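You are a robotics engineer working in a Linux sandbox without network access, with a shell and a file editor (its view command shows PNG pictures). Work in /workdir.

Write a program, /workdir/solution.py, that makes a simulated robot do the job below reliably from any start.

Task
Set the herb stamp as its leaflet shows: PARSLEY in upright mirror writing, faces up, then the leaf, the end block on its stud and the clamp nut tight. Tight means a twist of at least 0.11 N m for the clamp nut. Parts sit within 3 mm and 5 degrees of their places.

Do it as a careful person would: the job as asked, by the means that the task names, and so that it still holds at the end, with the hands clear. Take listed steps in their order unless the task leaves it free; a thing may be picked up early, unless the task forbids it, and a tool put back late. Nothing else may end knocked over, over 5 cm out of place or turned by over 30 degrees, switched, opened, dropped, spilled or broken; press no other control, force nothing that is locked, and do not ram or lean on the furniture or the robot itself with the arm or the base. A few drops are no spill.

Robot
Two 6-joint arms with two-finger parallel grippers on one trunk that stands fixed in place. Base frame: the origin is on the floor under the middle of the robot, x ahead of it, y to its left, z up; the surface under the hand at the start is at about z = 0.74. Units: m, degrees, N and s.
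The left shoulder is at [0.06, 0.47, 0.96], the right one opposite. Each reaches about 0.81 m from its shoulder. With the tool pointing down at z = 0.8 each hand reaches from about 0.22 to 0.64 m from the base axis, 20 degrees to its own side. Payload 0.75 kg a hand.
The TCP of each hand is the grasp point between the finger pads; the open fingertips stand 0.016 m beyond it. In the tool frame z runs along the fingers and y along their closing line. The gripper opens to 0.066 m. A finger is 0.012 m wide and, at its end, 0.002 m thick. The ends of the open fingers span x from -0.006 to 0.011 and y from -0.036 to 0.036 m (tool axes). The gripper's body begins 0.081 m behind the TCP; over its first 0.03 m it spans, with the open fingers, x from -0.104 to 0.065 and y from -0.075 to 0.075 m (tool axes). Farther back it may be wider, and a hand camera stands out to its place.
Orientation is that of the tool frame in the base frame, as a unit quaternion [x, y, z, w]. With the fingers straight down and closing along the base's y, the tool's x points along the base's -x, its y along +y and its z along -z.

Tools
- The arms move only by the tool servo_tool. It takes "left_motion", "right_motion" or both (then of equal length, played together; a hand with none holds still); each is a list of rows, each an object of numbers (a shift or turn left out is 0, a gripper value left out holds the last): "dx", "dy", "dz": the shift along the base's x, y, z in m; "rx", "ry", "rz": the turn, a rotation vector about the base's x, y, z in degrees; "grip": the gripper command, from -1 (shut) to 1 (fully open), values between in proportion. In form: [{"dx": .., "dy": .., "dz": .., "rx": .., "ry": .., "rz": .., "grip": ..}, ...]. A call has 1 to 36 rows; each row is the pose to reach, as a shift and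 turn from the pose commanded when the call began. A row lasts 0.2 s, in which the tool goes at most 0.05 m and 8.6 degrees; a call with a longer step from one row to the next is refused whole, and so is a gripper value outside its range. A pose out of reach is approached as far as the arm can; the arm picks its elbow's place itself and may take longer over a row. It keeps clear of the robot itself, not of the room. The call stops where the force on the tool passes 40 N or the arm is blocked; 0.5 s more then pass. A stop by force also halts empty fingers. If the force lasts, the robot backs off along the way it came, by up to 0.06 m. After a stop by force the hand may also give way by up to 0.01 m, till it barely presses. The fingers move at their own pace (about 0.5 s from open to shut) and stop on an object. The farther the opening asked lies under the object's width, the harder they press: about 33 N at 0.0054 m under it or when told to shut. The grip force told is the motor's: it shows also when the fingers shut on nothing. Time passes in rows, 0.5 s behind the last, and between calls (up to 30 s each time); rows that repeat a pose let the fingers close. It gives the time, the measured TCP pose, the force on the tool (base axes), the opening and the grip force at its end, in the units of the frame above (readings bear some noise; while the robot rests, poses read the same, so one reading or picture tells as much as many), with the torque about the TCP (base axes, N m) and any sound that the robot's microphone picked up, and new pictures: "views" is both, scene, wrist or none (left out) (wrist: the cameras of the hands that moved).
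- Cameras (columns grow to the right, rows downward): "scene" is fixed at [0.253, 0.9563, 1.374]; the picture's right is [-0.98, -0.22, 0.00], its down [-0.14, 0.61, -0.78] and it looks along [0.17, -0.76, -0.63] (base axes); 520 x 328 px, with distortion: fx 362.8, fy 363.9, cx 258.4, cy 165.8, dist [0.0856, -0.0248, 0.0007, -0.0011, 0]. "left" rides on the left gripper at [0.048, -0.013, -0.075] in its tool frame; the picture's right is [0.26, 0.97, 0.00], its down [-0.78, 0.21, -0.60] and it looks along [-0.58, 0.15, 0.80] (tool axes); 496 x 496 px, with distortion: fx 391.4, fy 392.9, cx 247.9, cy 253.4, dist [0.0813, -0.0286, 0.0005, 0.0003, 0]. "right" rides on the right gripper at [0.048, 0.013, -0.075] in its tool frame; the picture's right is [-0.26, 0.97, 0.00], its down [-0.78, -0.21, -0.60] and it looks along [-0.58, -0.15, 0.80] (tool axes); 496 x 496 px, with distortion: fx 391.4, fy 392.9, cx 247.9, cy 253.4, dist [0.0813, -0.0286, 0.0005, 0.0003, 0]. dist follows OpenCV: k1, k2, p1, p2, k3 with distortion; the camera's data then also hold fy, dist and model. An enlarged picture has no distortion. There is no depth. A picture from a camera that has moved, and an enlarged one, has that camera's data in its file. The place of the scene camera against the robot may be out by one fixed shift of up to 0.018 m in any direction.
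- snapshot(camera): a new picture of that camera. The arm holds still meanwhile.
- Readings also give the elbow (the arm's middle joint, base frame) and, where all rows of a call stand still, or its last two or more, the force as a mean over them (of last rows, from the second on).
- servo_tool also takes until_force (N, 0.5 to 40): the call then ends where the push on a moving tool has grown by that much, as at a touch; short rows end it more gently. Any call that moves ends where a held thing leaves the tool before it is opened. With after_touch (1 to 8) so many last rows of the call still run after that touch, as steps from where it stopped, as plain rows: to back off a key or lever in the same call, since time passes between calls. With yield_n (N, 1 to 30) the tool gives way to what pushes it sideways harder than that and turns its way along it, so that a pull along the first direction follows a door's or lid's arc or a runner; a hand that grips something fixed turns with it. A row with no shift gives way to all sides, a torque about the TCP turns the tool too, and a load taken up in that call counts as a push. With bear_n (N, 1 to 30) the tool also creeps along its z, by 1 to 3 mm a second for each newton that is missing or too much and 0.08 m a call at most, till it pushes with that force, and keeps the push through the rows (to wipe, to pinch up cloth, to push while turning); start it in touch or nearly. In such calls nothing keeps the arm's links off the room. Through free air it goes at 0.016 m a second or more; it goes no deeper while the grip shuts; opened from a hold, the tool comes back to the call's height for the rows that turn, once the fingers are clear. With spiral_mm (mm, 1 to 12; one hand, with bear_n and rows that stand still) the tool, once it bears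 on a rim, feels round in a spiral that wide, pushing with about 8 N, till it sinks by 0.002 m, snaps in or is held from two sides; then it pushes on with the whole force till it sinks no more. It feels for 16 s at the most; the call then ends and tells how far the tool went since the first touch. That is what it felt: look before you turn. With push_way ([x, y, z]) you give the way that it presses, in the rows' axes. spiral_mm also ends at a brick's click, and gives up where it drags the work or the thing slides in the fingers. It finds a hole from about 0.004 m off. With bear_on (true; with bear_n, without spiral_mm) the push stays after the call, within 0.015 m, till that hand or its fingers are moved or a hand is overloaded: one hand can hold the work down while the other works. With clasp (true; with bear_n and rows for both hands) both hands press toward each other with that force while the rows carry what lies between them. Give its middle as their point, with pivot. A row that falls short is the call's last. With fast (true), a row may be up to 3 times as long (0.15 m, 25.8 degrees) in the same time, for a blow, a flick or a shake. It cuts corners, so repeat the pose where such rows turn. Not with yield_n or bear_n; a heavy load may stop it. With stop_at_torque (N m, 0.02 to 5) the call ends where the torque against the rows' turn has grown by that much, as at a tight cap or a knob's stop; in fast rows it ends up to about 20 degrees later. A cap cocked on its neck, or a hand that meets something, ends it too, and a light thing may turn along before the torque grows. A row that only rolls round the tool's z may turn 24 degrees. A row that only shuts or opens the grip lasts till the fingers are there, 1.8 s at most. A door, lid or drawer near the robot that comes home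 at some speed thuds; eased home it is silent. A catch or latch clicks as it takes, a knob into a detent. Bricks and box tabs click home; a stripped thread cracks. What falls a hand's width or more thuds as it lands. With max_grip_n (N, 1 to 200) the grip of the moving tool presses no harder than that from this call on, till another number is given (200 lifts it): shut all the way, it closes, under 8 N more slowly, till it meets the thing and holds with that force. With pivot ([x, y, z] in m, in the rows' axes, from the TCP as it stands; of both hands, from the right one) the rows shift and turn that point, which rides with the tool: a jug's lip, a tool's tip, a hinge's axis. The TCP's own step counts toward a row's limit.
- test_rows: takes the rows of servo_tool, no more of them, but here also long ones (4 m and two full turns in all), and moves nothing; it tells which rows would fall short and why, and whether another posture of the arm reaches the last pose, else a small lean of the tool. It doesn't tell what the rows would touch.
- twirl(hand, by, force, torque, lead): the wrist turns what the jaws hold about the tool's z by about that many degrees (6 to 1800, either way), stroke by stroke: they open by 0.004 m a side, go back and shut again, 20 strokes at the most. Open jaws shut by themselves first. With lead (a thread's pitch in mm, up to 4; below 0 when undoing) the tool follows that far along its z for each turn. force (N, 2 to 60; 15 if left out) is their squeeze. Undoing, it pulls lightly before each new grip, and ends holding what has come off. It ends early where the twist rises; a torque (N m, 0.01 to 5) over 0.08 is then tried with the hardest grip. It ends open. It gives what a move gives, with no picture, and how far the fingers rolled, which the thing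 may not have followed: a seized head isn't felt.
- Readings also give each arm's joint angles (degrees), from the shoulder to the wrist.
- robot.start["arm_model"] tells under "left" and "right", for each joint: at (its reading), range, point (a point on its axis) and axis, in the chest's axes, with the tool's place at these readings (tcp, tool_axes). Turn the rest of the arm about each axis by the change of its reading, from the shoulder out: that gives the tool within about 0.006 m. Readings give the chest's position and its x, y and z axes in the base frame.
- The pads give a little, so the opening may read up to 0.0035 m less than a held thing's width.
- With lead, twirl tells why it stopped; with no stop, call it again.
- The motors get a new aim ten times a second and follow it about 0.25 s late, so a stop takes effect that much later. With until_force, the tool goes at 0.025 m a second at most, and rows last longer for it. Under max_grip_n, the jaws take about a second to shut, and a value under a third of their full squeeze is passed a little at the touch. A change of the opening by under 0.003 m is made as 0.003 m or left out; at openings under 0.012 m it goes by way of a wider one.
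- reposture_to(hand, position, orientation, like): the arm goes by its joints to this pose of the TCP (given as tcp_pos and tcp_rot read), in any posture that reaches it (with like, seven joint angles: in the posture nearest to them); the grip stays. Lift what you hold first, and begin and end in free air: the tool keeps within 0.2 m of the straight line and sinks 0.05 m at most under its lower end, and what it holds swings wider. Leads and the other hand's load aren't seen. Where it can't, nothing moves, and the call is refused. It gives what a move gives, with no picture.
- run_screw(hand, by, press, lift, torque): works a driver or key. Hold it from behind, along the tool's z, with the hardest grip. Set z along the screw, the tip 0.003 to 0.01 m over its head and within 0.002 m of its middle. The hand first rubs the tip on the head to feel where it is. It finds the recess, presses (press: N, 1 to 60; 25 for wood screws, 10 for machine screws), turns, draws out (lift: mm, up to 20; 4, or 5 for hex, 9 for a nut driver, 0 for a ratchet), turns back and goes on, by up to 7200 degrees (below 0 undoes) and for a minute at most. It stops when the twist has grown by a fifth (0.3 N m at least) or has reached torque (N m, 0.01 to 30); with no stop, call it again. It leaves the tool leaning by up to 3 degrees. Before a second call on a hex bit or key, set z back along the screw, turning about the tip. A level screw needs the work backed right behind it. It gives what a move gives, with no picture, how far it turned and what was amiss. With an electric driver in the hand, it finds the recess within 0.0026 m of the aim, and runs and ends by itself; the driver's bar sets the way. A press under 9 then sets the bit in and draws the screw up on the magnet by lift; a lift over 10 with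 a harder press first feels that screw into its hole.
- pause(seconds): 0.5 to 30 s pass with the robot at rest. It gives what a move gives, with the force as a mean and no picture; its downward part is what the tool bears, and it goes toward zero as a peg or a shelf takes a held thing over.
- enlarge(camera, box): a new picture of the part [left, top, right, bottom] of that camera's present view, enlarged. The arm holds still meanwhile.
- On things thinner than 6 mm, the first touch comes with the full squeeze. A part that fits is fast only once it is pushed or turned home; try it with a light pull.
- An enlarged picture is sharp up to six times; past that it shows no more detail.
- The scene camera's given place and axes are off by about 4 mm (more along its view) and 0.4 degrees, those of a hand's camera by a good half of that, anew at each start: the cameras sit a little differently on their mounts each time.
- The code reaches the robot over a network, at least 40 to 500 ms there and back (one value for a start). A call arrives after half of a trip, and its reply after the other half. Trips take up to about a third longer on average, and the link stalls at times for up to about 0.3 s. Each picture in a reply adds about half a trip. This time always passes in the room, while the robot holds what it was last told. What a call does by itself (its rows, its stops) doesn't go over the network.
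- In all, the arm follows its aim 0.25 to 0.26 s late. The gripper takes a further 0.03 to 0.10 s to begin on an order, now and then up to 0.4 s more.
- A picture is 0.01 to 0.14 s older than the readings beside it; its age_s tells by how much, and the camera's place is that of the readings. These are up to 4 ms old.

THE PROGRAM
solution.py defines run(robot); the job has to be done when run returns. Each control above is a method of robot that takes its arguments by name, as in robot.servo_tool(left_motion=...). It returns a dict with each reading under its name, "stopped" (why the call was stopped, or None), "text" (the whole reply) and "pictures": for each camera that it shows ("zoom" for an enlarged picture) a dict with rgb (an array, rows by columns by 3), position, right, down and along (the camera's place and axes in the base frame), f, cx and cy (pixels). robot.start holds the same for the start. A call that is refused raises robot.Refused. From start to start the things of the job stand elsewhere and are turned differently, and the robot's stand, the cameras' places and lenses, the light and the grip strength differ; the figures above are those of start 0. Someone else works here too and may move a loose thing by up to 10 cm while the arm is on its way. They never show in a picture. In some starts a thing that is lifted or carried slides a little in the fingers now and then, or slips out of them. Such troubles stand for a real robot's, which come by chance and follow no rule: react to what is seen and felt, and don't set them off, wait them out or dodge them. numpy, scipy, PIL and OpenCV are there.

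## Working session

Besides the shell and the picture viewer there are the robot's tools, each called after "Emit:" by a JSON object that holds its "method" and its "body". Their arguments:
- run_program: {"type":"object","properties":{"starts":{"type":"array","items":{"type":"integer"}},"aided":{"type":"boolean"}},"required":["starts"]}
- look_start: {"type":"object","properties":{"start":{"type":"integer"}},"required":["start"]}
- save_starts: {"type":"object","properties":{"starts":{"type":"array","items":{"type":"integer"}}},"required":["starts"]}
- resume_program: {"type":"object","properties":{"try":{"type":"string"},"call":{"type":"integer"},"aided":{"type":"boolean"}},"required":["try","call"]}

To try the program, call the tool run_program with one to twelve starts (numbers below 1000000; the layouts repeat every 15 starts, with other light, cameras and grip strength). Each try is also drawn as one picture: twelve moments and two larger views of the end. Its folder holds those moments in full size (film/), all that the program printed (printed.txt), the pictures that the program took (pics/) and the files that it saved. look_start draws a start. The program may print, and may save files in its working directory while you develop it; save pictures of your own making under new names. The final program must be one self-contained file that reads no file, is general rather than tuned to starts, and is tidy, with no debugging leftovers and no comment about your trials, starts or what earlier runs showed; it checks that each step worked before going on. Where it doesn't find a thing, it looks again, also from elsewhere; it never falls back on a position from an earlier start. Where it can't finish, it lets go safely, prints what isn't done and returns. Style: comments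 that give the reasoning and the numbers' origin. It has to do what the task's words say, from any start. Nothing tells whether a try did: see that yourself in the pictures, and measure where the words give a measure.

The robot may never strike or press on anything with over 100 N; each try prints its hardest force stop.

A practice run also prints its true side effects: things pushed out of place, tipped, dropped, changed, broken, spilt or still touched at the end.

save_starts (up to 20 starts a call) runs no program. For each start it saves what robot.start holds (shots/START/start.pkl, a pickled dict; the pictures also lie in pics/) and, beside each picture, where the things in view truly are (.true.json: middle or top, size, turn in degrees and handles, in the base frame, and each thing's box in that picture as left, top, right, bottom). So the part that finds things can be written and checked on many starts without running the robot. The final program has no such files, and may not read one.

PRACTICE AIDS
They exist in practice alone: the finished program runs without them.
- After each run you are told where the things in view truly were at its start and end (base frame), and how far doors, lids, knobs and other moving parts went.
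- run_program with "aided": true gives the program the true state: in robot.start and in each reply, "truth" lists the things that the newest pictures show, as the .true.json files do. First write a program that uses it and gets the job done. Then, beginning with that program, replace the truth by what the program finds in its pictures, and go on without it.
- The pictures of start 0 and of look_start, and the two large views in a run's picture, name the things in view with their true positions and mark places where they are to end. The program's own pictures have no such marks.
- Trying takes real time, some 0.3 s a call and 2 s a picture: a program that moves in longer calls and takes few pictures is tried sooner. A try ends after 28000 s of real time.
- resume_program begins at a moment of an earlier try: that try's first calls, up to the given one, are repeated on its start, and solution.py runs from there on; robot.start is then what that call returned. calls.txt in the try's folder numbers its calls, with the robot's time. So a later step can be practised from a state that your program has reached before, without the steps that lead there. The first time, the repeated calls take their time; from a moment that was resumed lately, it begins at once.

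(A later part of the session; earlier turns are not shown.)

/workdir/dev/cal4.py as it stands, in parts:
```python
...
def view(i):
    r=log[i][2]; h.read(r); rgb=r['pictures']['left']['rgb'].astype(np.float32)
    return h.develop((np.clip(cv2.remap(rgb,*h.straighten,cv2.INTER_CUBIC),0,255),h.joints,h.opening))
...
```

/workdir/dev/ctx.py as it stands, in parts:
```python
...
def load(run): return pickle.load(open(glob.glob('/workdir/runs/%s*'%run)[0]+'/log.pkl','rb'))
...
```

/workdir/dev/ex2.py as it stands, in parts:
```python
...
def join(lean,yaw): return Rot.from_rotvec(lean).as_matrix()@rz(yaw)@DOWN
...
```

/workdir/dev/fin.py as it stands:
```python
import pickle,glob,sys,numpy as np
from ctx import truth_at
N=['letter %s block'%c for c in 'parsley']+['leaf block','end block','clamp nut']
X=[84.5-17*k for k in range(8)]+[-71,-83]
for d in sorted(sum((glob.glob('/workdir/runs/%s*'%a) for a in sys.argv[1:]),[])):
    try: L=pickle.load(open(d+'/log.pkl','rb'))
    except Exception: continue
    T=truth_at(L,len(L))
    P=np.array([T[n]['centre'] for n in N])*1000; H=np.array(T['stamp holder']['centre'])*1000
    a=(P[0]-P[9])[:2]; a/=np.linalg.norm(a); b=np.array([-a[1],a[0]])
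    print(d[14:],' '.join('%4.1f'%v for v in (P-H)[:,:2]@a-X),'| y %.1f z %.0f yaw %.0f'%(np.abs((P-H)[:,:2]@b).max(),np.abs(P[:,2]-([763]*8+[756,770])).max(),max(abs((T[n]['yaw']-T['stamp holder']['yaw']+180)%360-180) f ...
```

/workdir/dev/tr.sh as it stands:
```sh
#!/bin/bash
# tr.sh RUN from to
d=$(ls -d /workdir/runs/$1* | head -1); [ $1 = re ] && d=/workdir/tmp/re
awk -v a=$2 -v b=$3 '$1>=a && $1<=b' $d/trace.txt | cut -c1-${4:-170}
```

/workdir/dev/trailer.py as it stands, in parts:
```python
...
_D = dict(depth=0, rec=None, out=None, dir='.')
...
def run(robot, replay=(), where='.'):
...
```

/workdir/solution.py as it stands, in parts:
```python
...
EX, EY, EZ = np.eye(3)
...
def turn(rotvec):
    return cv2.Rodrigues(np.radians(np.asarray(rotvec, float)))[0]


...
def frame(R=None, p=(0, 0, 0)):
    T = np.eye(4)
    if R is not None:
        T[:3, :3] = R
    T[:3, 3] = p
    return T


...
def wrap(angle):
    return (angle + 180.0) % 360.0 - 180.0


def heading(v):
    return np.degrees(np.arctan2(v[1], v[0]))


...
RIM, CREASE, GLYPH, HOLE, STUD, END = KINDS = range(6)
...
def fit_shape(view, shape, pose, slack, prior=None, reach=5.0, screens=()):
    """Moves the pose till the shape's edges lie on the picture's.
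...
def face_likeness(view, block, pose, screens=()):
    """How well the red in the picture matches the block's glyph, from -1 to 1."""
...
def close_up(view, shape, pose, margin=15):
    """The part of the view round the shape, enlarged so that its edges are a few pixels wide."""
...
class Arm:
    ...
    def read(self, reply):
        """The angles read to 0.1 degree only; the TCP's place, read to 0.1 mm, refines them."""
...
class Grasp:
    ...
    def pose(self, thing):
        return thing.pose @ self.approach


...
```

Emit:
{"method": "run_program", "body": {"starts": [216,217,218,219,220,221,222,223], "aided": true}}

```text
start 216: the program ran to its end; ended at 1117 s after 441 calls; force stops 0; side effects: none; picture: runs/048_start216/film.png
truly, at the start (base frame, m): stamp holder middle [0.358, -0.041, 0.758], turned 176.0 degrees; letter e block middle [0.651, 0.271, 0.755], turned -145.0 degrees; letter s block middle [0.495, 0.067, 0.755], turned 135.0 degrees; letter a block middle [0.348, 0.146, 0.755], turned 154.0 degrees; letter p block middle [0.442, 0.151, 0.755], turned 99.0 degrees; leaf block middle [0.486, 0.461, 0.755], turned 50.0 degrees; letter y block middle [0.299, 0.232, 0.755], turned 22.0 degrees; letter r block middle [0.402, 0.059, 0.755], turned -55.0 degrees; letter l block middle [0.342, 0.079, 0.755], turned -132.0 degrees; end block middle [0.536, -0.023, 0.748], turned 13.0 degrees; clamp nut middle [0.559, 0.047, 0.746], turned -42.0 degrees; letter f block middle [0.487, 0.363, 0.763], turned -90.0 degrees; letter t block middle [0.539, 0.279, 0.763], turned -90.0 degrees; letter board middle [0.539, 0.3, 0.746], turned -90.0 degrees; letter b block middle [0.591, 0.321, 0.763], turned -90.0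 degrees; letter v block middle [0.591, 0.237, 0.763], turned -90.0 degrees
truly, at the end (base frame, m): stamp holder middle [0.343, 0.024, 0.758], turned -147.0 degrees; letter e block middle [0.344, 0.025, 0.763], turned -147.0 degrees; letter s block middle [0.315, 0.006, 0.763], turned -147.0 degrees; letter a block middle [0.287, -0.012, 0.763], turned -147.0 degrees; letter p block middle [0.273, -0.022, 0.763], turned -147.0 degrees; leaf block middle [0.372, 0.043, 0.763], turned -147.0 degrees; letter y block middle [0.358, 0.034, 0.763], turned -147.0 degrees; letter r block middle [0.301, -0.003, 0.763], turned -147.0 degrees; letter l block middle [0.329, 0.016, 0.763], turned -147.0 degrees; end block middle [0.402, 0.063, 0.756], turned -147.0 degrees; clamp nut middle [0.413, 0.069, 0.77], turned 154.0 degrees; ribbon die middle [0.449, -0.56, 0.747], turned -90.0 degrees; clover die middle [0.459, -0.64, 0.747], turned -90.0 degrees; square die middle [0.464, -0.72, 0.747], turned -90.0 degrees; bridge bar middle [0.439, -0.405, 0.746], turned -87.0 degrees; piston middle [0.541, -0.605, 0.753], turned -90.0 degrees
The stamp is set, and the clamp nut took a twist of 0.26 N m.
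calls 442 sim 1117 real 600 cpu 86

start 217: the program ran to its end; ended at 953 s after 407 calls; force stops 0; side effects: none; picture: runs/048_start217/film.png
truly, at the start (base frame, m): stamp holder middle [0.564, -0.29, 0.758], turned 82.0 degrees; letter e block middle [0.331, -0.143, 0.755], turned 56.0 degrees; letter s block middle [0.471, 0.164, 0.751], turned 70.0 degrees; letter a block middle [0.523, -0.143, 0.755], turned -93.0 degrees; letter p block middle [0.579, -0.133, 0.755], turned 1.0 degrees; leaf block middle [0.651, 0.208, 0.755], turned 134.0 degrees; letter y block middle [0.38, -0.125, 0.755], turned -43.0 degrees; letter r block middle [0.473, -0.216, 0.755], turned -145.0 degrees; letter l block middle [0.449, -0.077, 0.755], turned -6.0 degrees; end block middle [0.429, -0.374, 0.748], turned 29.0 degrees; clamp nut middle [0.436, -0.308, 0.746], turned 119.0 degrees; thumb nut middle [0.444, -0.52, 0.747], turned -90.0 degrees; thumb nut middle [0.514, -0.51, 0.747], turned -90.0 degrees; letter f block middle [0.487, 0.113, 0.763], turned -90.0 degrees; press screw middle [0.619, -0.51, 0.776], turned -90.0 degrees; screw holder middle [0.619, -0.51, 0.757], turned -90.0 degrees
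truly, at the end (base frame, m): stamp holder middle [0.535, -0.289, 0.758], turned 94.0 degrees; letter e block middle [0.535, -0.29, 0.763], turned 94.0 degrees; letter s block middle [0.533, -0.256, 0.763], turned 94.0 degrees; letter a block middle [0.53, -0.222, 0.763], turned 94.0 degrees; letter p block middle [0.529, -0.205, 0.763], turned 94.0 degrees; leaf block middle [0.537, -0.324, 0.763], turned 94.0 degrees; letter y block middle [0.536, -0.307, 0.763], turned 94.0 degrees; letter r block middle [0.532, -0.239, 0.763], turned 94.0 degrees; letter l block middle [0.534, -0.273, 0.763], turned 94.0 degrees; end block middle [0.54, -0.36, 0.756], turned 93.0 degrees; clamp nut middle [0.541, -0.372, 0.77], turned -160.0 degrees; bridge bar middle [0.439, -0.655, 0.746], turned -87.0 degrees; thumb nut middle [0.444, -0.52, 0.747], turned -90.0 degrees; thumb nut middle [0.514, -0.51, 0.747], turned -90.0 degrees; ribbon die middle [0.449, -0.81, 0.747], turned -90.0 degrees; press screw middle [0.619, -0.51, 0.776], turned -90.0 degrees
The stamp is set, and the clamp nut took a twist of 0.19 N m.
calls 408 sim 953 real 575 cpu 96

start 218: the program ran to its end; ended at 914 s after 370 calls; force stops 0; side effects: none; picture: runs/048_start218/film.png
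truly, at the start (base frame, m): stamp holder middle [0.327, -0.011, 0.758], turned 83.0 degrees; letter e block middle [0.471, 0.503, 0.755], turned 5.0 degrees; letter s block middle [0.47, 0.116, 0.755], turned -27.0 degrees; letter a block middle [0.532, 0.475, 0.755], turned -34.0 degrees; letter p block middle [0.56, 0.181, 0.755], turned -139.0 degrees; leaf block middle [0.712, 0.416, 0.755], turned 39.0 degrees; letter y block middle [0.506, 0.198, 0.755], turned 45.0 degrees; letter r block middle [0.309, 0.264, 0.755], turned -154.0 degrees; letter l block middle [0.38, 0.167, 0.755], turned 44.0 degrees; end block middle [0.495, -0.078, 0.748], turned -115.0 degrees; clamp nut middle [0.437, 0.023, 0.746], turned -15.0 degrees; letter f block middle [0.487, 0.413, 0.763], turned -90.0 degrees; letter t block middle [0.539, 0.329, 0.763], turned -90.0 degrees; letter board middle [0.539, 0.35, 0.746], turned -90.0 degrees; letter b block middle [0.591, 0.371, 0.763], turned -90.0 degrees; letter v block middle [0.591, 0.287, 0.763], turned -90.0 degrees
truly, at the end (base frame, m): stamp holder middle [0.309, 0.063, 0.758], turned 70.0 degrees; letter e block middle [0.309, 0.062, 0.763], turned 70.0 degrees; letter s block middle [0.321, 0.094, 0.763], turned 70.0 degrees; letter a block middle [0.332, 0.126, 0.763], turned 70.0 degrees; letter p block middle [0.338, 0.143, 0.763], turned 70.0 degrees; leaf block middle [0.297, 0.03, 0.763], turned 69.0 degrees; letter y block middle [0.303, 0.047, 0.763], turned 70.0 degrees; letter r block middle [0.327, 0.11, 0.763], turned 70.0 degrees; letter l block middle [0.315, 0.079, 0.763], turned 70.0 degrees; end block middle [0.285, -0.004, 0.756], turned 70.0 degrees; clamp nut middle [0.281, -0.015,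 0.77], turned -82.0 degrees; clover die middle [0.459, -0.59, 0.747], turned -90.0 degrees; square die middle [0.464, -0.67, 0.747], turned -90.0 degrees; piston middle [0.541, -0.555, 0.753], turned -90.0 degrees; letter f block middle [0.487, 0.413, 0.763], turned -90.0 degrees; clay slug middle [0.629, -0.615, 0.767], turned -90.0 degrees
The stamp is set, and the clamp nut took a twist of 0.23 N m.
calls 371 sim 914 real 498 cpu 66

start 219: the program ran to its end; ended at 1146 s after 452 calls; force stops 0; side effects: none; picture: runs/048_start219/film.png
truly, at the start (base frame, m): stamp holder middle [0.379, -0.039, 0.758], turned 149.0 degrees; letter e block middle [0.616, 0.005, 0.755], turned -88.0 degrees; letter s block middle [0.541, 0.328, 0.755], turned 13.0 degrees; letter a block middle [0.656, 0.106, 0.755], turned 19.0 degrees; letter p block middle [0.686, 0.226, 0.755], turned -81.0 degrees; leaf block middle [0.532, -0.178, 0.755], turned 130.0 degrees; letter y block middle [0.682, 0.294, 0.755], turned -134.0 degrees; letter r block middle [0.349, 0.059, 0.755], turned -47.0 degrees; end block middle [0.538, -0.073, 0.748], turned -168.0 degrees; clamp nut middle [0.499, -0.289, 0.746], turned 117.0 degrees; letter f block middle [0.487, 0.213, 0.763], turned -90.0 degrees; letter t block middle [0.539, 0.129, 0.763], turned -90.0 degrees; letter v block middle [0.591, 0.087, 0.763], turned -90.0 degrees; letter board middle [0.539, 0.15, 0.746], turned -90.0 degrees; letter b block middle [0.591, 0.171, 0.763], turned -90.0 degrees; herb marker middle [0.659, -0.115, 0.743], turned -86.0 degrees
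truly, at the end (base frame, m): stamp holder middle [0.378, -0.041, 0.758], turned 148.0 degrees; letter e block middle [0.378, -0.041, 0.763], turned 148.0 degrees; letter s block middle [0.35, -0.023, 0.763], turned 148.0 degrees; letter a block middle [0.321, -0.005, 0.763], turned 148.0 degrees; letter p block middle [0.306, 0.004, 0.763], turned 148.0 degrees; leaf block middle [0.408, -0.06, 0.763], turned 148.0 degrees; letter y block middle [0.393, -0.05, 0.763], turned 148.0 degrees; letter r block middle [0.335, -0.014, 0.763], turned 148.0 degrees; letter l block middle [0.364, -0.032, 0.763], turned 148.0 degrees; end block middle [0.438, -0.078, 0.756], turned 148.0 degrees; clamp nut middle [0.448, -0.085, 0.77], turned -122.0 degrees; bridge bar middle [0.439, -0.555, 0.746], turned -87.0 degrees; ribbon die middle [0.449, -0.71, 0.747], turned -90.0 degrees; thumb nut middle [0.444, -0.42, 0.747], turned -90.0 degrees; clover die middle [0.459, -0.79, 0.747], turned -90.0 degrees; thumb nut middle [0.514, -0.41, 0.747], turned -90.0 degrees
The stamp is set, and the clamp nut took a twist of 0.25 N m.
calls 453 sim 1146 real 597 cpu 83

start 220: the program ran to its end; ended at 1201 s after 488 calls; force stops 0; side effects: none; picture: runs/048_start220/film.png
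truly, at the start (base frame, m): stamp holder middle [0.488, -0.074, 0.758], turned -111.0 degrees; letter e block middle [0.583, 0.059, 0.755], turned -146.0 degrees; letter s block middle [0.684, 0.329, 0.755], turned 134.0 degrees; letter a block middle [0.455, 0.059, 0.755], turned -130.0 degrees; letter p block middle [0.51, 0.098, 0.755], turned 87.0 degrees; leaf block middle [0.62, 0.437, 0.755], turned 81.0 degrees; letter y block middle [0.344, 0.015, 0.755], turned -140.0 degrees; letter r block middle [0.657, 0.24, 0.755], turned -44.0 degrees; letter l block middle [0.656, 0.188, 0.751], turned -85.0 degrees; end block middle [0.348, 0.27, 0.748], turned -163.0 degrees; clamp nut middle [0.396, 0.079, 0.746], turned -176.0 degrees; thumb nut middle [0.444, -0.32, 0.747], turned -90.0 degrees; thumb nut middle [0.514, -0.31, 0.747], turned -90.0 degrees; press screw middle [0.619, -0.31, 0.776], turned -90.0 degrees; screw holder middle [0.619, -0.31, 0.757], turned -90.0 degrees; herb marker middle [0.659, -0.015, 0.743], turned -86.0 degrees
truly, at the end (base frame, m): stamp holder middle [0.365, 0.03, 0.758], turned -147.0 degrees; letter e block middle [0.366, 0.03, 0.763], turned -147.0 degrees; letter s block middle [0.337, 0.011, 0.763], turned -147.0 degrees; letter a block middle [0.309, -0.007, 0.763], turned -147.0 degrees; letter p block middle [0.295, -0.016, 0.763], turned -147.0 degrees; leaf block middle [0.394, 0.049, 0.763], turned -147.0 degrees; letter y block middle [0.38, 0.039, 0.763], turned -147.0 degrees; letter r block middle [0.323, 0.002, 0.763], turned -147.0 degrees; letter l block middle [0.351, 0.021, 0.763], turned -147.0 degrees; end block middle [0.425, 0.068, 0.756], turned -148.0 degrees; clamp nut middle [0.435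, 0.075, 0.77], turned 20.0 degrees; ribbon die middle [0.449, -0.61, 0.747], turned -90.0 degrees; clover die middle [0.459, -0.69, 0.747], turned -90.0 degrees; bridge bar middle [0.439, -0.455, 0.746], turned -87.0 degrees; square die middle [0.464, -0.77, 0.747], turned -90.0 degrees; piston middle [0.541, -0.655, 0.753], turned -90.0 degrees
The stamp is set, and the clamp nut took a twist of 0.29 N m.
calls 489 sim 1201 real 691 cpu 122

start 221: the program ran to its end; ended at 1056 s after 442 calls; force stops 0; side effects: none; picture: runs/048_start221/film.png
truly, at the start (base frame, m): stamp holder middle [0.517, 0.083, 0.758], turned 9.0 degrees; letter e block middle [0.465, 0.446, 0.755], turned 178.0 degrees; letter s block middle [0.367, 0.085, 0.755], turned -170.0 degrees; letter a block middle [0.768, 0.329, 0.755], turned -155.0 degrees; letter p block middle [0.37, 0.192, 0.755], turned -2.0 degrees; leaf block middle [0.405, 0.243, 0.755], turned 146.0 degrees; letter y block middle [0.638, 0.162, 0.755], turned 153.0 degrees; letter r block middle [0.685, 0.176, 0.755], turned 121.0 degrees; letter l block middle [0.452, 0.328, 0.755], turned 66.0 degrees; end block middle [0.432, -0.015, 0.748], turned 52.0 degrees; clamp nut middle [0.608, -0.041, 0.746], turned -44.0 degrees; letter f block middle [0.537, 0.363, 0.763], turned -90.0 degrees; thumb nut middle [0.494, -0.27, 0.747], turned -90.0 degrees; letter t block middle [0.589, 0.279, 0.763], turned -90.0 degrees; letter board middle [0.589, 0.3, 0.746], turned -90.0 degrees; thumb nut middle [0.564, -0.26, 0.747], turned -90.0 degrees
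truly, at the end (base frame, m): stamp holder middle [0.456, 0.111, 0.758], turned 44.0 degrees; letter e block middle [0.456, 0.11, 0.763], turned 44.0 degrees; letter s block middle [0.48, 0.134, 0.763], turned 44.0 degrees; letter a block middle [0.505, 0.158, 0.763], turned 44.0 degrees; letter p block middle [0.517, 0.17, 0.763], turned 44.0 degrees; leaf block middle [0.431, 0.087, 0.763], turned 44.0 degrees; letter y block middle [0.444, 0.099, 0.763], turned 44.0 degrees; letter r block middle [0.492, 0.146, 0.763], turned 44.0 degrees; letter l block middle [0.468, 0.122, 0.763], turned 44.0 degrees; end block middle [0.405, 0.061, 0.756], turned 44.0 degrees; clamp nut middle [0.397, 0.053, 0.77], turned 43.0 degrees; ribbon die middle [0.499, -0.56, 0.747], turned -90.0 degrees; clover die middle [0.509, -0.64, 0.747], turned -90.0 degrees; square die middle [0.514, -0.72, 0.747], turned -90.0 degrees; piston middle [0.591, -0.605, 0.753], turned -90.0 degrees; letter f block middle [0.537, 0.363, 0.763], turned -90.0 degrees
The stamp is set, and the clamp nut took a twist of 0.20 N m.
calls 443 sim 1056 real 577 cpu 80

start 222: the program ran to its end; ended at 1260 s after 511 calls; force stops 0; side effects: none; picture: runs/048_start222/film.png
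truly, at the start (base frame, m): stamp holder middle [0.545, -0.031, 0.758], turned -92.0 degrees; letter e block middle [0.662, 0.234, 0.755], turned 157.0 degrees; letter s block middle [0.454, 0.025, 0.755], turned 63.0 degrees; letter a block middle [0.455, -0.022, 0.755], turned -20.0 degrees; letter p block middle [0.341, 0.15, 0.755], turned -166.0 degrees; leaf block middle [0.323, 0.034, 0.755], turned 169.0 degrees; letter y block middle [0.606, 0.086, 0.755], turned 65.0 degrees; letter r block middle [0.509, 0.433, 0.755], turned -37.0 degrees; letter l block middle [0.546, 0.135, 0.755], turned -133.0 degrees; end block middle [0.325, -0.056, 0.748], turned 37.0 degrees; clamp nut middle [0.485, 0.109, 0.746], turned -81.0 degrees; letter f block middle [0.487, 0.313, 0.763], turned -90.0 degrees; letter t block middle [0.539, 0.229, 0.763], turned -90.0 degrees; letter board middle [0.539, 0.25, 0.746], turned -90.0 degrees; letter b block middle [0.591, 0.271, 0.763], turned -90.0 degrees; letter v block middle [0.591, 0.187, 0.763], turned -90.0 degrees
truly, at the end (base frame, m): stamp holder middle [0.496, -0.184, 0.758], turned -57.0 degrees; letter e block middle [0.496, -0.183, 0.763], turned -58.0 degrees; letter s block middle [0.514, -0.212, 0.763], turned -58.0 degrees; letter a block middle [0.532, -0.24, 0.763], turned -58.0 degrees; letter p block middle [0.542, -0.255, 0.763], turned -58.0 degrees; leaf block middle [0.478, -0.154, 0.763], turned -58.0 degrees; letter y block middle [0.487, -0.169, 0.763], turned -58.0 degrees; letter r block middle [0.524, -0.226, 0.763], turned -58.0 degrees; letter l block middle [0.505, -0.197, 0.763], turned -58.0 degrees; end block middle [0.458, -0.124, 0.756], turned -58.0 degrees; clamp nut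 middle [0.452, -0.114, 0.77], turned 167.0 degrees; ribbon die middle [0.449, -0.61, 0.747], turned -90.0 degrees; clover die middle [0.459, -0.69, 0.747], turned -90.0 degrees; bridge bar middle [0.439, -0.455, 0.746], turned -87.0 degrees; square die middle [0.464, -0.77, 0.747], turned -90.0 degrees; piston middle [0.541, -0.655, 0.753], turned -90.0 degrees
The stamp is set, and the clamp nut took a twist of 0.21 N m.
calls 512 sim 1260 real 653 cpu 96

start 223: the program ran to its end; ended at 1150 s after 443 calls; force stops 0; side effects: none; picture: runs/048_start223/film.png
truly, at the start (base frame, m): stamp holder middle [0.496, -0.102, 0.758], turned -26.0 degrees; letter e block middle [0.784, 0.43, 0.755], turned -92.0 degrees; letter s block middle [0.553, 0.041, 0.755], turned -45.0 degrees; letter a block middle [0.784, 0.366, 0.755], turned 99.0 degrees; letter p block middle [0.65, 0.107, 0.755], turned 170.0 degrees; leaf block middle [0.461, 0.216, 0.755], turned 66.0 degrees; letter y block middle [0.509, 0.238, 0.755], turned -39.0 degrees; letter r block middle [0.656, 0.429, 0.755], turned -40.0 degrees; letter l block middle [0.453, 0.282, 0.755], turned 162.0 degrees; end block middle [0.604, 0.162, 0.748], turned 34.0 degrees; clamp nut middle [0.492, 0.109, 0.746], turned -133.0 degrees; letter f block middle [0.587, 0.363, 0.763], turned -90.0 degrees; letter t block middle [0.639, 0.279, 0.763], turned -90.0 degrees; letter board middle [0.639, 0.3, 0.746], turned -90.0 degrees; thumb nut middle [0.544, -0.27, 0.747], turned -90.0 degrees; letter v block middle [0.691, 0.237, 0.763], turned -90.0 degrees
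truly, at the end (base frame, m): stamp holder middle [0.361, 0.042, 0.758], turned 32.0 degrees; letter e block middle [0.361, 0.041, 0.763], turned 32.0 degrees; letter s block middle [0.389, 0.059, 0.763], turned 32.0 degrees; letter a block middle [0.418, 0.077, 0.763], turned 32.0 degrees; letter p block middle [0.433, 0.086, 0.763], turned 32.0 degrees; leaf block middle [0.332, 0.024, 0.763], turned 32.0 degrees; letter y block middle [0.346, 0.033, 0.763], turned 32.0 degrees; letter r block middle [0.404, 0.068, 0.763], turned 32.0 degrees; letter l block middle [0.375, 0.05, 0.763], turned 32.0 degrees; end block middle [0.301, 0.005, 0.756], turned 31.0 degrees; clamp nut middle [0.291, -0.002, 0.77], turned 126.0 degrees; ribbon die middle [0.549, -0.56, 0.747], turned -90.0 degrees; clover die middle [0.559, -0.64, 0.747], turned -90.0 degrees; square die middle [0.564, -0.72, 0.747], turned -90.0 degrees; bridge bar middle [0.539, -0.405, 0.746], turned -87.0 degrees; piston middle [0.641, -0.605, 0.753], turned -90.0 degrees
The stamp is set, and the clamp nut took a twist of 0.20 N m.
calls 444 sim 1149 real 601 cpu 79
```

```bash
cd /workdir/dev; python fin.py 048; cd ..; for d in runs/048*; do echo $d; grep "PRINT\|STOP" $d/trace.txt | grep -v "torque\|calls \|stamp is set" | cut -c1-150; done
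```

```text
048_start216 -0.7 -0.9 -0.6 -0.2 -0.4 -0.9 -0.5 -0.2  0.3 -0.2 | y 0.9 z 0 yaw 0
048_start217 -0.3 -0.3 -0.4 -0.4 -0.5 -0.5 -0.5 -0.6 -0.2 -0.2 | y 0.6 z 0 yaw 1
048_start218  0.6 -0.4 -0.2 -0.3  0.6 -0.4  0.4 -0.6 -0.2  0.1 | y 1.0 z 0 yaw 1
048_start219  0.4 -0.1  0.3 -0.2  0.1  0.5  0.0 -1.0  0.5  0.3 | y 0.5 z 0 yaw 0
048_start220 -0.7 -0.4 -0.0  0.3  0.1 -0.3  0.0 -0.2 -0.0 -0.2 | y 0.8 z 0 yaw 1
048_start221  0.4  0.4 -0.3 -0.3 -0.2 -0.2  0.5 -0.2 -0.4  0.3 | y 0.7 z 0 yaw 0
048_start222  0.1 -0.9 -0.0 -0.2 -0.7 -0.3  0.0 -0.5 -0.0  0.3 | y 1.0 z 0 yaw 1
048_start223 -0.1 -0.6 -0.3 -0.7 -0.4 -0.0  0.0  0.4  0.5  0.3 | y 0.9 z 0 yaw 1
runs/048_start216
runs/048_start217
 159   PRINT Looking for the S
runs/048_start218
runs/048_start219
runs/048_start220
 236   PRINT Looking for the L
 262   PRINT Looking for the L
 348 PRINT Trouble: the leaf lies otherwise than it seemed to
runs/048_start221
runs/048_start222
  68 PRINT Trouble: the P is not where it was
  68   PRINT Looking for the P
 352 PRINT Trouble: the leaf lies otherwise than it seemed to
runs/048_start223
```

```bash
cd /workdir; bash dev/tr.sh 048_start220 342 350 170; echo; bash dev/tr.sh 048_start222 62 76 170; echo; bash dev/tr.sh 048_start222 347 354 170; grep " leaf " runs/048_start22[02]/trace.txt | head -8 | cut -c1-200
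```

```text
 342    grip 40.00 w39.9 f0 [386.7 35.2 776.1|y-148.9 l0.3]
 343    move l [386.5 35.5 831.1|y-148.9 l0.3] off [-0.6  1.1  0.6] F [-0.8  1.1 -0.2] w39.9
 343 inspect
 344   move l [417.4 54.0 843.8|y-148.6 l0.0] off [-0.8 -0.3  0.9] F [ 0.4 -1.3 -1.1] w65.8
 345   track holder sup 0.93 seen 0.63 d [-1.4 -0.5 1.1|-0.6 1.0 0.2] -> [371.4 26.5 739.9|-0.6 1.0 -148.5]
 345   seen holder [371.3  26.3 747.9] y-148.5 true [367  28 758] y-149 t0
 345   track P sup 0.75 seen 0.41 d [-1.7 0.2 -0.1|-0.0 0.1 0.3] -> [300.8 -17.1 747.8|-0.0 0.1 -148.2]
 345   sits P True
 345   track A sup 0.71 seen 0.43 d [-1.6 -0.2 -0.1|-0.0 0.1 0.6] -> [315.0 -7.9 747.8|-0.0 0.1 -147.9]
 345   sits A True
 345   track R sup 0.75 seen 0.41 d [-1.2 0.2 -0.1|0.1 0.0 0.4] -> [329.4 0.4 747.8|0.1 0.0 -148.1]
 345   sits R True
 345   track S sup 0.71 seen 0.50 d [-0.8 0.2 -0.2|-0.1 0.1 0.0] -> [343.5 9.1 747.7|-0.1 0.1 -148.4]
 345   sits S True
 345   track L sup 0.79 seen 0.44 d [-0.5 -0.0 -0.1|0.2 0.0 0.1] -> [357.6 18.0 747.8|0.2 0.0 -148.4]
 345   sits L True
 345   track E sup 0.79 seen 0.55 d [-0.4 0.4 -0.2|0.2 0.0 0.2] -> [372.3 26.4 747.7|0.2 0.0 -148.3]
 345   sits E True
 345   track Y sup 0.66 seen 0.97 d [-0.7 0.5 -0.3|0.2 0.1 0.6] -> [387.0 35.5 747.6|0.2 0.1 -147.9]
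 345   sits Y True
 345 set_part leaf grasp(left w22 lean0 skew0 along0 cost0)
 345  take leaf grasp(left w22 lean0 skew0 along0 cost0)
 347    move l [625.5 436.2 812.8|y-100.1 l0.0] off [-2.   1.2 -1.5] F [-2.3  0.5  0.2] w39.9
 348    track leaf sup 0.43 seen 1.00 d [3.8 -3.6 -2.9|0.6 3.6 0.4] -> [621.4 433.6 726.6|0.6 3.6 -99.6]
 348    seen leaf [622.3 437.8 757.7] y80.8 true [620 437 755] y81 t0
 348 PRINT Trouble: the leaf lies otherwise than it seemed to
 348 recover
 348 inspect
 350   move l [418.2 55.1 844.9|y-148.5 l0.0] off [1.5 0.7 1.6] F [-0.7 -0.1 -0.1] w65.8

  62   move r [469.3 -139.3 844.8|y-57.6 l0.0] off [ 0.7 -1.8 -1.1] F [-1.4 -1.4 -1.5] w66.0
  63   track holder sup 0.96 seen 0.94 d [-1.4 1.3 2.1|0.7 0.3 0.2] -> [499.1 -183.8 742.0|0.7 0.3 -57.5]
  63   seen holder [ 499.1 -183.9  750. ] y-57.5 true [ 497 -182  758] y-58 t0
  63 ferry P
  63  take P grasp(left w17 lean0 skew0 along0 cost0)
  65    move r [260.0 -600.0 980.0|y-0.0 l0.0] off [ 0.   1.3 -1.1] F [0.  0.4 0.6] w66.0
  67    move l [345.6 151.0 821.4|y-76.9 l0.0] off [-1.   1.1 -0.2] F [-1.7  0.2 -0.5] w35.0
  68    track P sup 0.00 seen 1.00 d [-1.8 -0.8 -0.1|0.0 -0.0 -0.0] -> [347.0 152.7 738.1|0.0 -0.0 -166.9]
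  68 PRINT Trouble: the P is not where it was
  68 recover
  68  seek P
  68   PRINT Looking for the P
  68   look_over [345.5 151.5 753.1] 130 955.00
  70     move l [255.1 132.3 955.0|y-110.0 l20.0] off [0.7 1.5 1.7] F [-1.3  3.2 -0.9] w66.0
  72     move l [246.5 247.8 955.0|y-50.0 l20.0] off [-0.8  0.1 -0.1] F [-0.3  0.  -0.5] w66.0
  73  found P [275.5 191.5 736.7|-0.0 0.0 -165.2] true [271 189 755] y-165 t0
  73 inspect
  75   move l [260.0 600.0 980.0|y-0.0 l0.0] off [ 0.9 -0.1  0.8] F [ 0.4 -0.7 -0.2] w66.0

 347    grip 40.00 w39.8 f0 [490.0 -168.6 778.2|y-57.9 l0.2]
 348    move r [490.1 -168.7 833.2|y-57.9 l0.2] off [0.9 0.4 0.7] F [ 0.6  0.1 -0.3] w39.8
 348 inspect
 349   move r [469.0 -137.4 846.6|y-57.7 l0.0] off [ 1.8 -0.3 -0.1] F [ 2.7  1.7 -0.7] w66.0
 350   track holder sup 0.96 seen 0.64 d [0.1 0.5 0.1|0.7 0.4 -0.0] -> [498.8 -183.7 741.7|0.7 0.4 -57.7]
 350   seen holder [ 498.8 -183.8  749.7] y-57.7 true [ 496 -182  758] y-58 t0
 350   track P sup 0.88 seen 0.56 d [-0.2 0.2 -0.1|-0.2 0.0 1.3] -> [543.9 -254.9 749.6|-0.2 0.0 -56.5]
 350   sits P True
 350   track A sup 0.85 seen 0.44 d [-0.3 -0.1 -0.1|0.1 0.1 -0.4] -> [534.6 -240.7 749.6|0.1 0.1 -58.2]
 350   sits A True
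 350   track R sup 0.87 seen 0.58 d [-0.2 0.5 -0.1|0.2 0.0 -0.7] -> [526.0 -226.1 749.5|0.2 0.0 -58.4]
 350   sits R True
 350   track S sup 0.90 seen 0.46 d [-0.2 -0.2 -0.2|-0.2 0.1 -0.8] -> [516.4 -212.1 749.5|-0.2 0.1 -58.5]
 350   sits S True
 350   track L sup 0.92 seen 0.50 d [-0.1 0.3 -0.1|0.0 0.0 0.1] -> [507.8 -197.5 749.6|0.0 0.0 -57.6]
 350   sits L True
 350   track E sup 0.94 seen 0.53 d [-0.2 0.3 -0.1|-0.1 0.0 0.0] -> [498.6 -183.1 749.6|-0.1 0.0 -57.7]
 350   sits E True
 350   track Y sup 0.83 seen 0.95 d [-0.2 -0.3 -0.1|-0.4 -0.3 -0.7] -> [489.1 -169.0 749.6|-0.4 -0.3 -58.4]
 350   sits Y True
 350 set_part leaf grasp(right w22 lean0 skew0 along0 cost0)
 350  take leaf grasp(right w22 lean0 skew0 along0 cost0)
 351    move r [326.8 33.2 823.5|y-11.1 l0.0] off [ 1.4 -0.6  0.7] F [1.  1.6 0. ] w39.8
 352    track leaf sup 0.65 seen 1.00 d [-0.1 0.9 2.4|0.5 -0.5 -0.2] -> [326.3 34.2 742.7|0.5 -0.5 -11.2]
 352    seen leaf [326.6  33.8 756.1] y168.4 true [323  34 755] y169 t0
 352 PRINT Trouble: the leaf lies otherwise than it seemed to
 352 recover
 352 inspect
 353   move r [469.4 -137.3 846.7|y-57.7 l0.0] off [-1.2  0.9 -1.2] F [1.6 1.9 0. ] w66.0
 354   track holder sup 0.96 seen 0.64 d [-0.1 -0.3 0.0|0.5 0.4 0.0] -> [498.5 -183.9 741.7|0.5 0.4 -57.7]
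 354   seen holder [ 498.5 -184.   749.7] y-57.7 true [ 496 -182  758] y-58 t0
 354   track P sup 0.92 seen 0.55 d [-0.2 0.2 -0.1|-0.1 0.0 1.6] -> [543.6 -255.1 749.6|-0.1 0.0 -56.1]
 354   sits P True
 354   track A sup 0.84 seen 0.45 d [-0.3 -0.0 -0.1|0.0 0.1 -0.1] -> [534.3 -240.8 749.6|0.0 0.1 -57.8]
 354   sits A True
 354   track R sup 0.83 seen 0.58 d [-0.2 0.4 -0.1|0.1 0.0 -0.3] -> [525.7 -226.3 749.5|0.1 0.0 -58.0]
 354   sits R True
 354   track S sup 0.91 seen 0.48 d [-0.2 -0.1 -0.2|0.0 0.0 0.1] -> [516.2 -212.2 749.5|0.0 0.0 -57.6]
 354   sits S True
 354   track L sup 0.92 seen 0.52 d [-0.1 0.4 -0.1|0.0 0.0 0.3] -> [507.5 -197.7 749.5|0.0 0.0 -57.5]
 354   sits L True
 354   track E sup 0.93 seen 0.53 d [-0.2 0.3 -0.1|-0.2 0.1 0.1] -> [498.3 -183.2 749.6|-0.2 0.1 -57.6]
 354   sits E True
 354   track Y sup 0.81 seen 0.93 d [-0.3 -0.1 -0.1|-0.1 -0.3 -0.8] -> [488.9 -169.0 749.6|-0.1 -0.3 -58.5]
 354   sits Y True
 354 set_part leaf grasp(right w22 lean0 skew0 along0 cost0)
 354  take leaf grasp(right w22 lean0 skew0 along0 cost0)
runs/048_start220/trace.txt:  41  leaf [625.6 436.7 744.4] y-100 up1.0 true [620 437 755] y81 t0
runs/048_start220/trace.txt: 345 set_part leaf grasp(left w22 lean0 skew0 along0 cost0)
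runs/048_start220/trace.txt: 345  take leaf grasp(left w22 lean0 skew0 along0 cost0)
runs/048_start220/trace.txt: 348    track leaf sup 0.43 seen 1.00 d [3.8 -3.6 -2.9|0.6 3.6 0.4] -> [621.4 433.6 726.6|0.6 3.6 -99.6]
runs/048_start220/trace.txt: 348    seen leaf [622.3 437.8 757.7] y80.8 true [620 437 755] y81 t0
runs/048_start220/trace.txt: 348 PRINT Trouble: the leaf lies otherwise than it seemed to
runs/048_start220/trace.txt: 351 set_part leaf grasp(left w22 lean0 skew0 along0 cost0)
runs/048_start220/trace.txt: 351  take leaf grasp(left w22 lean0 skew0 along0 cost0)
```

```bash
cd /workdir/dev; cat harvest.py hv.py; ls ../tmp/*.pkl | tr '\n' ' ' | cut -c1-1500; df -h /workdir | tail -1
```

```text
"""python harvest.py RUN : replays a run (sources must be unchanged) and stores all track() calls with their views"""
import glob,sys,pickle,os
exec(compile(''.join(open(f).read() for f in sorted(glob.glob(os.environ.get('SRC','/workdir/src')+'/[0-9]*.py')))+open('/workdir/dev/trailer.py').read(),'/workdir/solution.py','exec'))
OUT=[]; _t=_track
def track(view,shape,pose,slack,radius,screens=()):
    fit=_t(view,shape,pose,slack,radius,screens)
    OUT.append(dict(call=len(_D['rec'].log)-1,side=view.hand.side,vpose=view.pose,gains=view.hand.gains,mount=view.hand.mount,name=shape.name,pose=pose,slack=slack,radius=radius,screens=[(s.name,p) for s,p in screens],fit=fit.pose,sup=fit.support,ok=fit.borne_out,by=sys._getframe(1).f_code.co_name))
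    return fit
MOVES=[]; _mv=Arm.move; _sd=Arm.send
def send(self,poses,*a,**k):
    self.last_poses=poses; return _sd(self,poses,*a,**k)
def move(self,*T,**k):
    before,sure,lags=self.joints,self.sure,None; r=_mv(self,*T,**k); P=self.last_poses
    MOVES.append(dict(call=len(_D['rec'].log)-1,side=self.side,before=before,q=self.joints,pushed=self.backward(P[-2]),rest=self.backward(P[-1]),target=self.backward(T[-1])-self.offsets,touch=k.get('touching',False),stopped=r,sure=sure,lags=lags,held=self.held.name if self.held else None,miss=self.pose[:3,3]-T[-1][:3,3]))
    return r
Arm.move,Arm.send=move,send
try: run(None,pickle.load(open(glob.glob('/workdir/runs/%s*'%sys.argv[1])[0]+'/log.pkl','rb')),'/workdir/tmp/re_'+sys.argv[1])
except SystemExit: pass
pickle.dump(MOVES,open('/workdir/tmp/moves_%s.pkl'%sys.argv[1],'wb')); pickle.dump(OUT,open('/workdir/tmp/tracks_%s.pkl'%sys.argv[1],'wb')); __import__('builtins').print(len(OUT))
from ctx import *
import ctx
SH={**BLOCKS,None:BARE_BLOCK,'holder':HOLDER,'end block':END_BLOCK,'clamp nut':NUT,'thumb nut':THUMB_NUT}
def harvested(run):
    L=load(run); D.update(out=open(os.devnull,'w'),dir='/workdir/tmp/re'); D['rec']=type('R',(),dict(log=[0],truth={}))()
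    H={s:Hand(Fake(L[0][2]),s) for s in('left','right')}; last=(None,None)
    for t in pickle.load(open('/workdir/tmp/tracks_%s.pkl'%run,'rb')):
        i=t['call']
        while t['side'] not in L[i][2].get('pictures',{}): i-=1
        if last[0]!=i:
            h=H[t['side']]; h.gains,h.mount=t['gains'],t['mount']; r=L[i][2]; h.read(r)
            rgb=np.clip(cv2.remap(r['pictures'][h.side]['rgb'].astype(np.float32),*h.straighten,cv2.INTER_CUBIC),0,255)
            v=View(rgb*h.gains,h.f,h.centre,t['vpose'],h.clear_of_fingers(h.opening)); last=(i,v)
        t['view'],t['shape'],t['screens']=last[1],SH[t['name']],[(SH[n],p) for n,p in t['screens']]
        yield t
../tmp/cal_019.pkl ../tmp/cal_023_start0.pkl ../tmp/cal_023_start7.pkl ../tmp/cal_030_start142.pkl ../tmp/cal_030_start145.pkl ../tmp/cal_031_start146.pkl ../tmp/cal_032_start147.pkl ../tmp/cal_033_start148.pkl ../tmp/cal_033_start149.pkl ../tmp/cal_033_start150.pkl ../tmp/cal_033_start151.pkl ../tmp/cal_033_start152.pkl ../tmp/cal_033_start153.pkl ../tmp/cal_033_start154.pkl ../tmp/cal_033_start155.pkl ../tmp/cal_036_start165.pkl ../tmp/cal_037_start159.pkl ../tmp/cal_039_start170.pkl ../tmp/cal_039_start171.pkl ../tmp/cal_039_start180.pkl ../tmp/cal_040_start172.pkl ../tmp/cal_040_start179.pkl ../tmp/cal_040_start188.pkl ../tmp/cal_040_start195.pkl ../tmp/cal_041_start201.pkl ../tmp/cal_041_start202.pkl ../tmp/cal_041_start203.pkl ../tmp/cal_041_start204.pkl ../tmp/cal_041_start205.pkl ../tmp/cal_041_start206.pkl ../tmp/cal_041_start207.pkl ../tmp/cal_041_start208.pkl ../tmp/candsa.pkl ../tmp/candsb.pkl ../tmp/err.pkl ../tmp/ev1_a.pkl ../tmp/ev1_b.pkl ../tmp/glyph_soft.pkl ../tmp/moves_030_start135.pkl ../tmp/moves_030_start136.pkl ../tmp/moves_030_start137.pkl ../tmp/moves_030_start139.pkl ../tmp/moves_030_start141.pkl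 ../tmp/moves_030_start142.pkl ../tmp/moves_030_start144.pkl ../tmp/moves_030_start145.pkl ../tmp/moves_031_start144.pkl ../tmp/moves_032_start143.pkl ../tmp/moves_032_start147.pkl ../tmp/moves_033_start148.pkl ../tmp/moves_033_start149.pkl ../tmp/moves_033_start151.pkl ../tmp/moves_033_start152.pkl ../tmp/moves_033_start153.pkl ../tmp/moves_033_start154.pkl 
/dev/vda        252G   14G   68G  17% /
```

```bash
cd /workdir/dev; cat > rwr.py <<'E'
"""SRC=.. python rwr.py RUN : replays and logs the end-for-end evidence (true minus flipped)"""
import glob,sys,pickle,os
exec(compile(''.join(open(f).read() for f in sorted(glob.glob(os.environ.get('SRC','/workdir/src')+'/[0-9]*.py')))+open('/workdir/dev/trailer.py').read(),'/workdir/solution.py','exec'))
OUT=[]; _r=right_way_round; _overlay=lambda *a:None
def right_way_round(view,fit,screens=(),margin=0.0):
    n=fit.shape.name
    if n in ("holder","end block","leaf","S"):
        t=next((t for k,t in _D['rec'].truth.items() if k in (n,'stamp '+n,n+' block','letter %s block'%n.lower())),None)
        if t and np.linalg.norm(np.array(t['centre'][:2])*1000-fit.pose[:2,3])<15 and t['tilt']<5:
            other=fit_shape(close_up(view,fit.shape,fit.pose),fit.shape,fit.pose@frame(turn(180*EZ)),(2,2,2,1,1,2),reach=3.0,screens=screens)
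            e=sum(other.evidence[k]-fit.evidence[k] for k in (GLYPH,HOLE,STUD)); l=0
            if isinstance(fit.shape,Block): l=face_likeness(view,fit.shape,other.pose)-face_likeness(view,fit.shape,fit.pose)
            ok=abs(wrap(heading(fit.pose[:3,0])-t['yaw']))<90; s=-1 if ok else 1
            OUT.append((sys.argv[1],len(_D['rec'].log)-1,n,ok,s*e,s*l,np.linalg.norm(view.eye-fit.pose[:3,3]),margin,fit.support))
    return _r(view,fit,screens,margin)
try: run(None,pickle.load(open(glob.glob('/workdir/runs/%s*'%sys.argv[1])[0]+'/log.pkl','rb')),'/workdir/tmp/re_'+sys.argv[1])
except SystemExit: pass
pickle.dump(OUT,open('/workdir/tmp/rwr_%s.pkl'%sys.argv[1],'wb'))
E
export OMP_NUM_THREADS=1; (ls ../runs | grep "^04[128]" | xargs -P2 -I{} bash -c 'r={}; SRC=/workdir/snap/src_${r:0:3} python rwr.py {} >/dev/null 2>&1' ) > /dev/null 2>&1 &
echo started
```

```text
started
```

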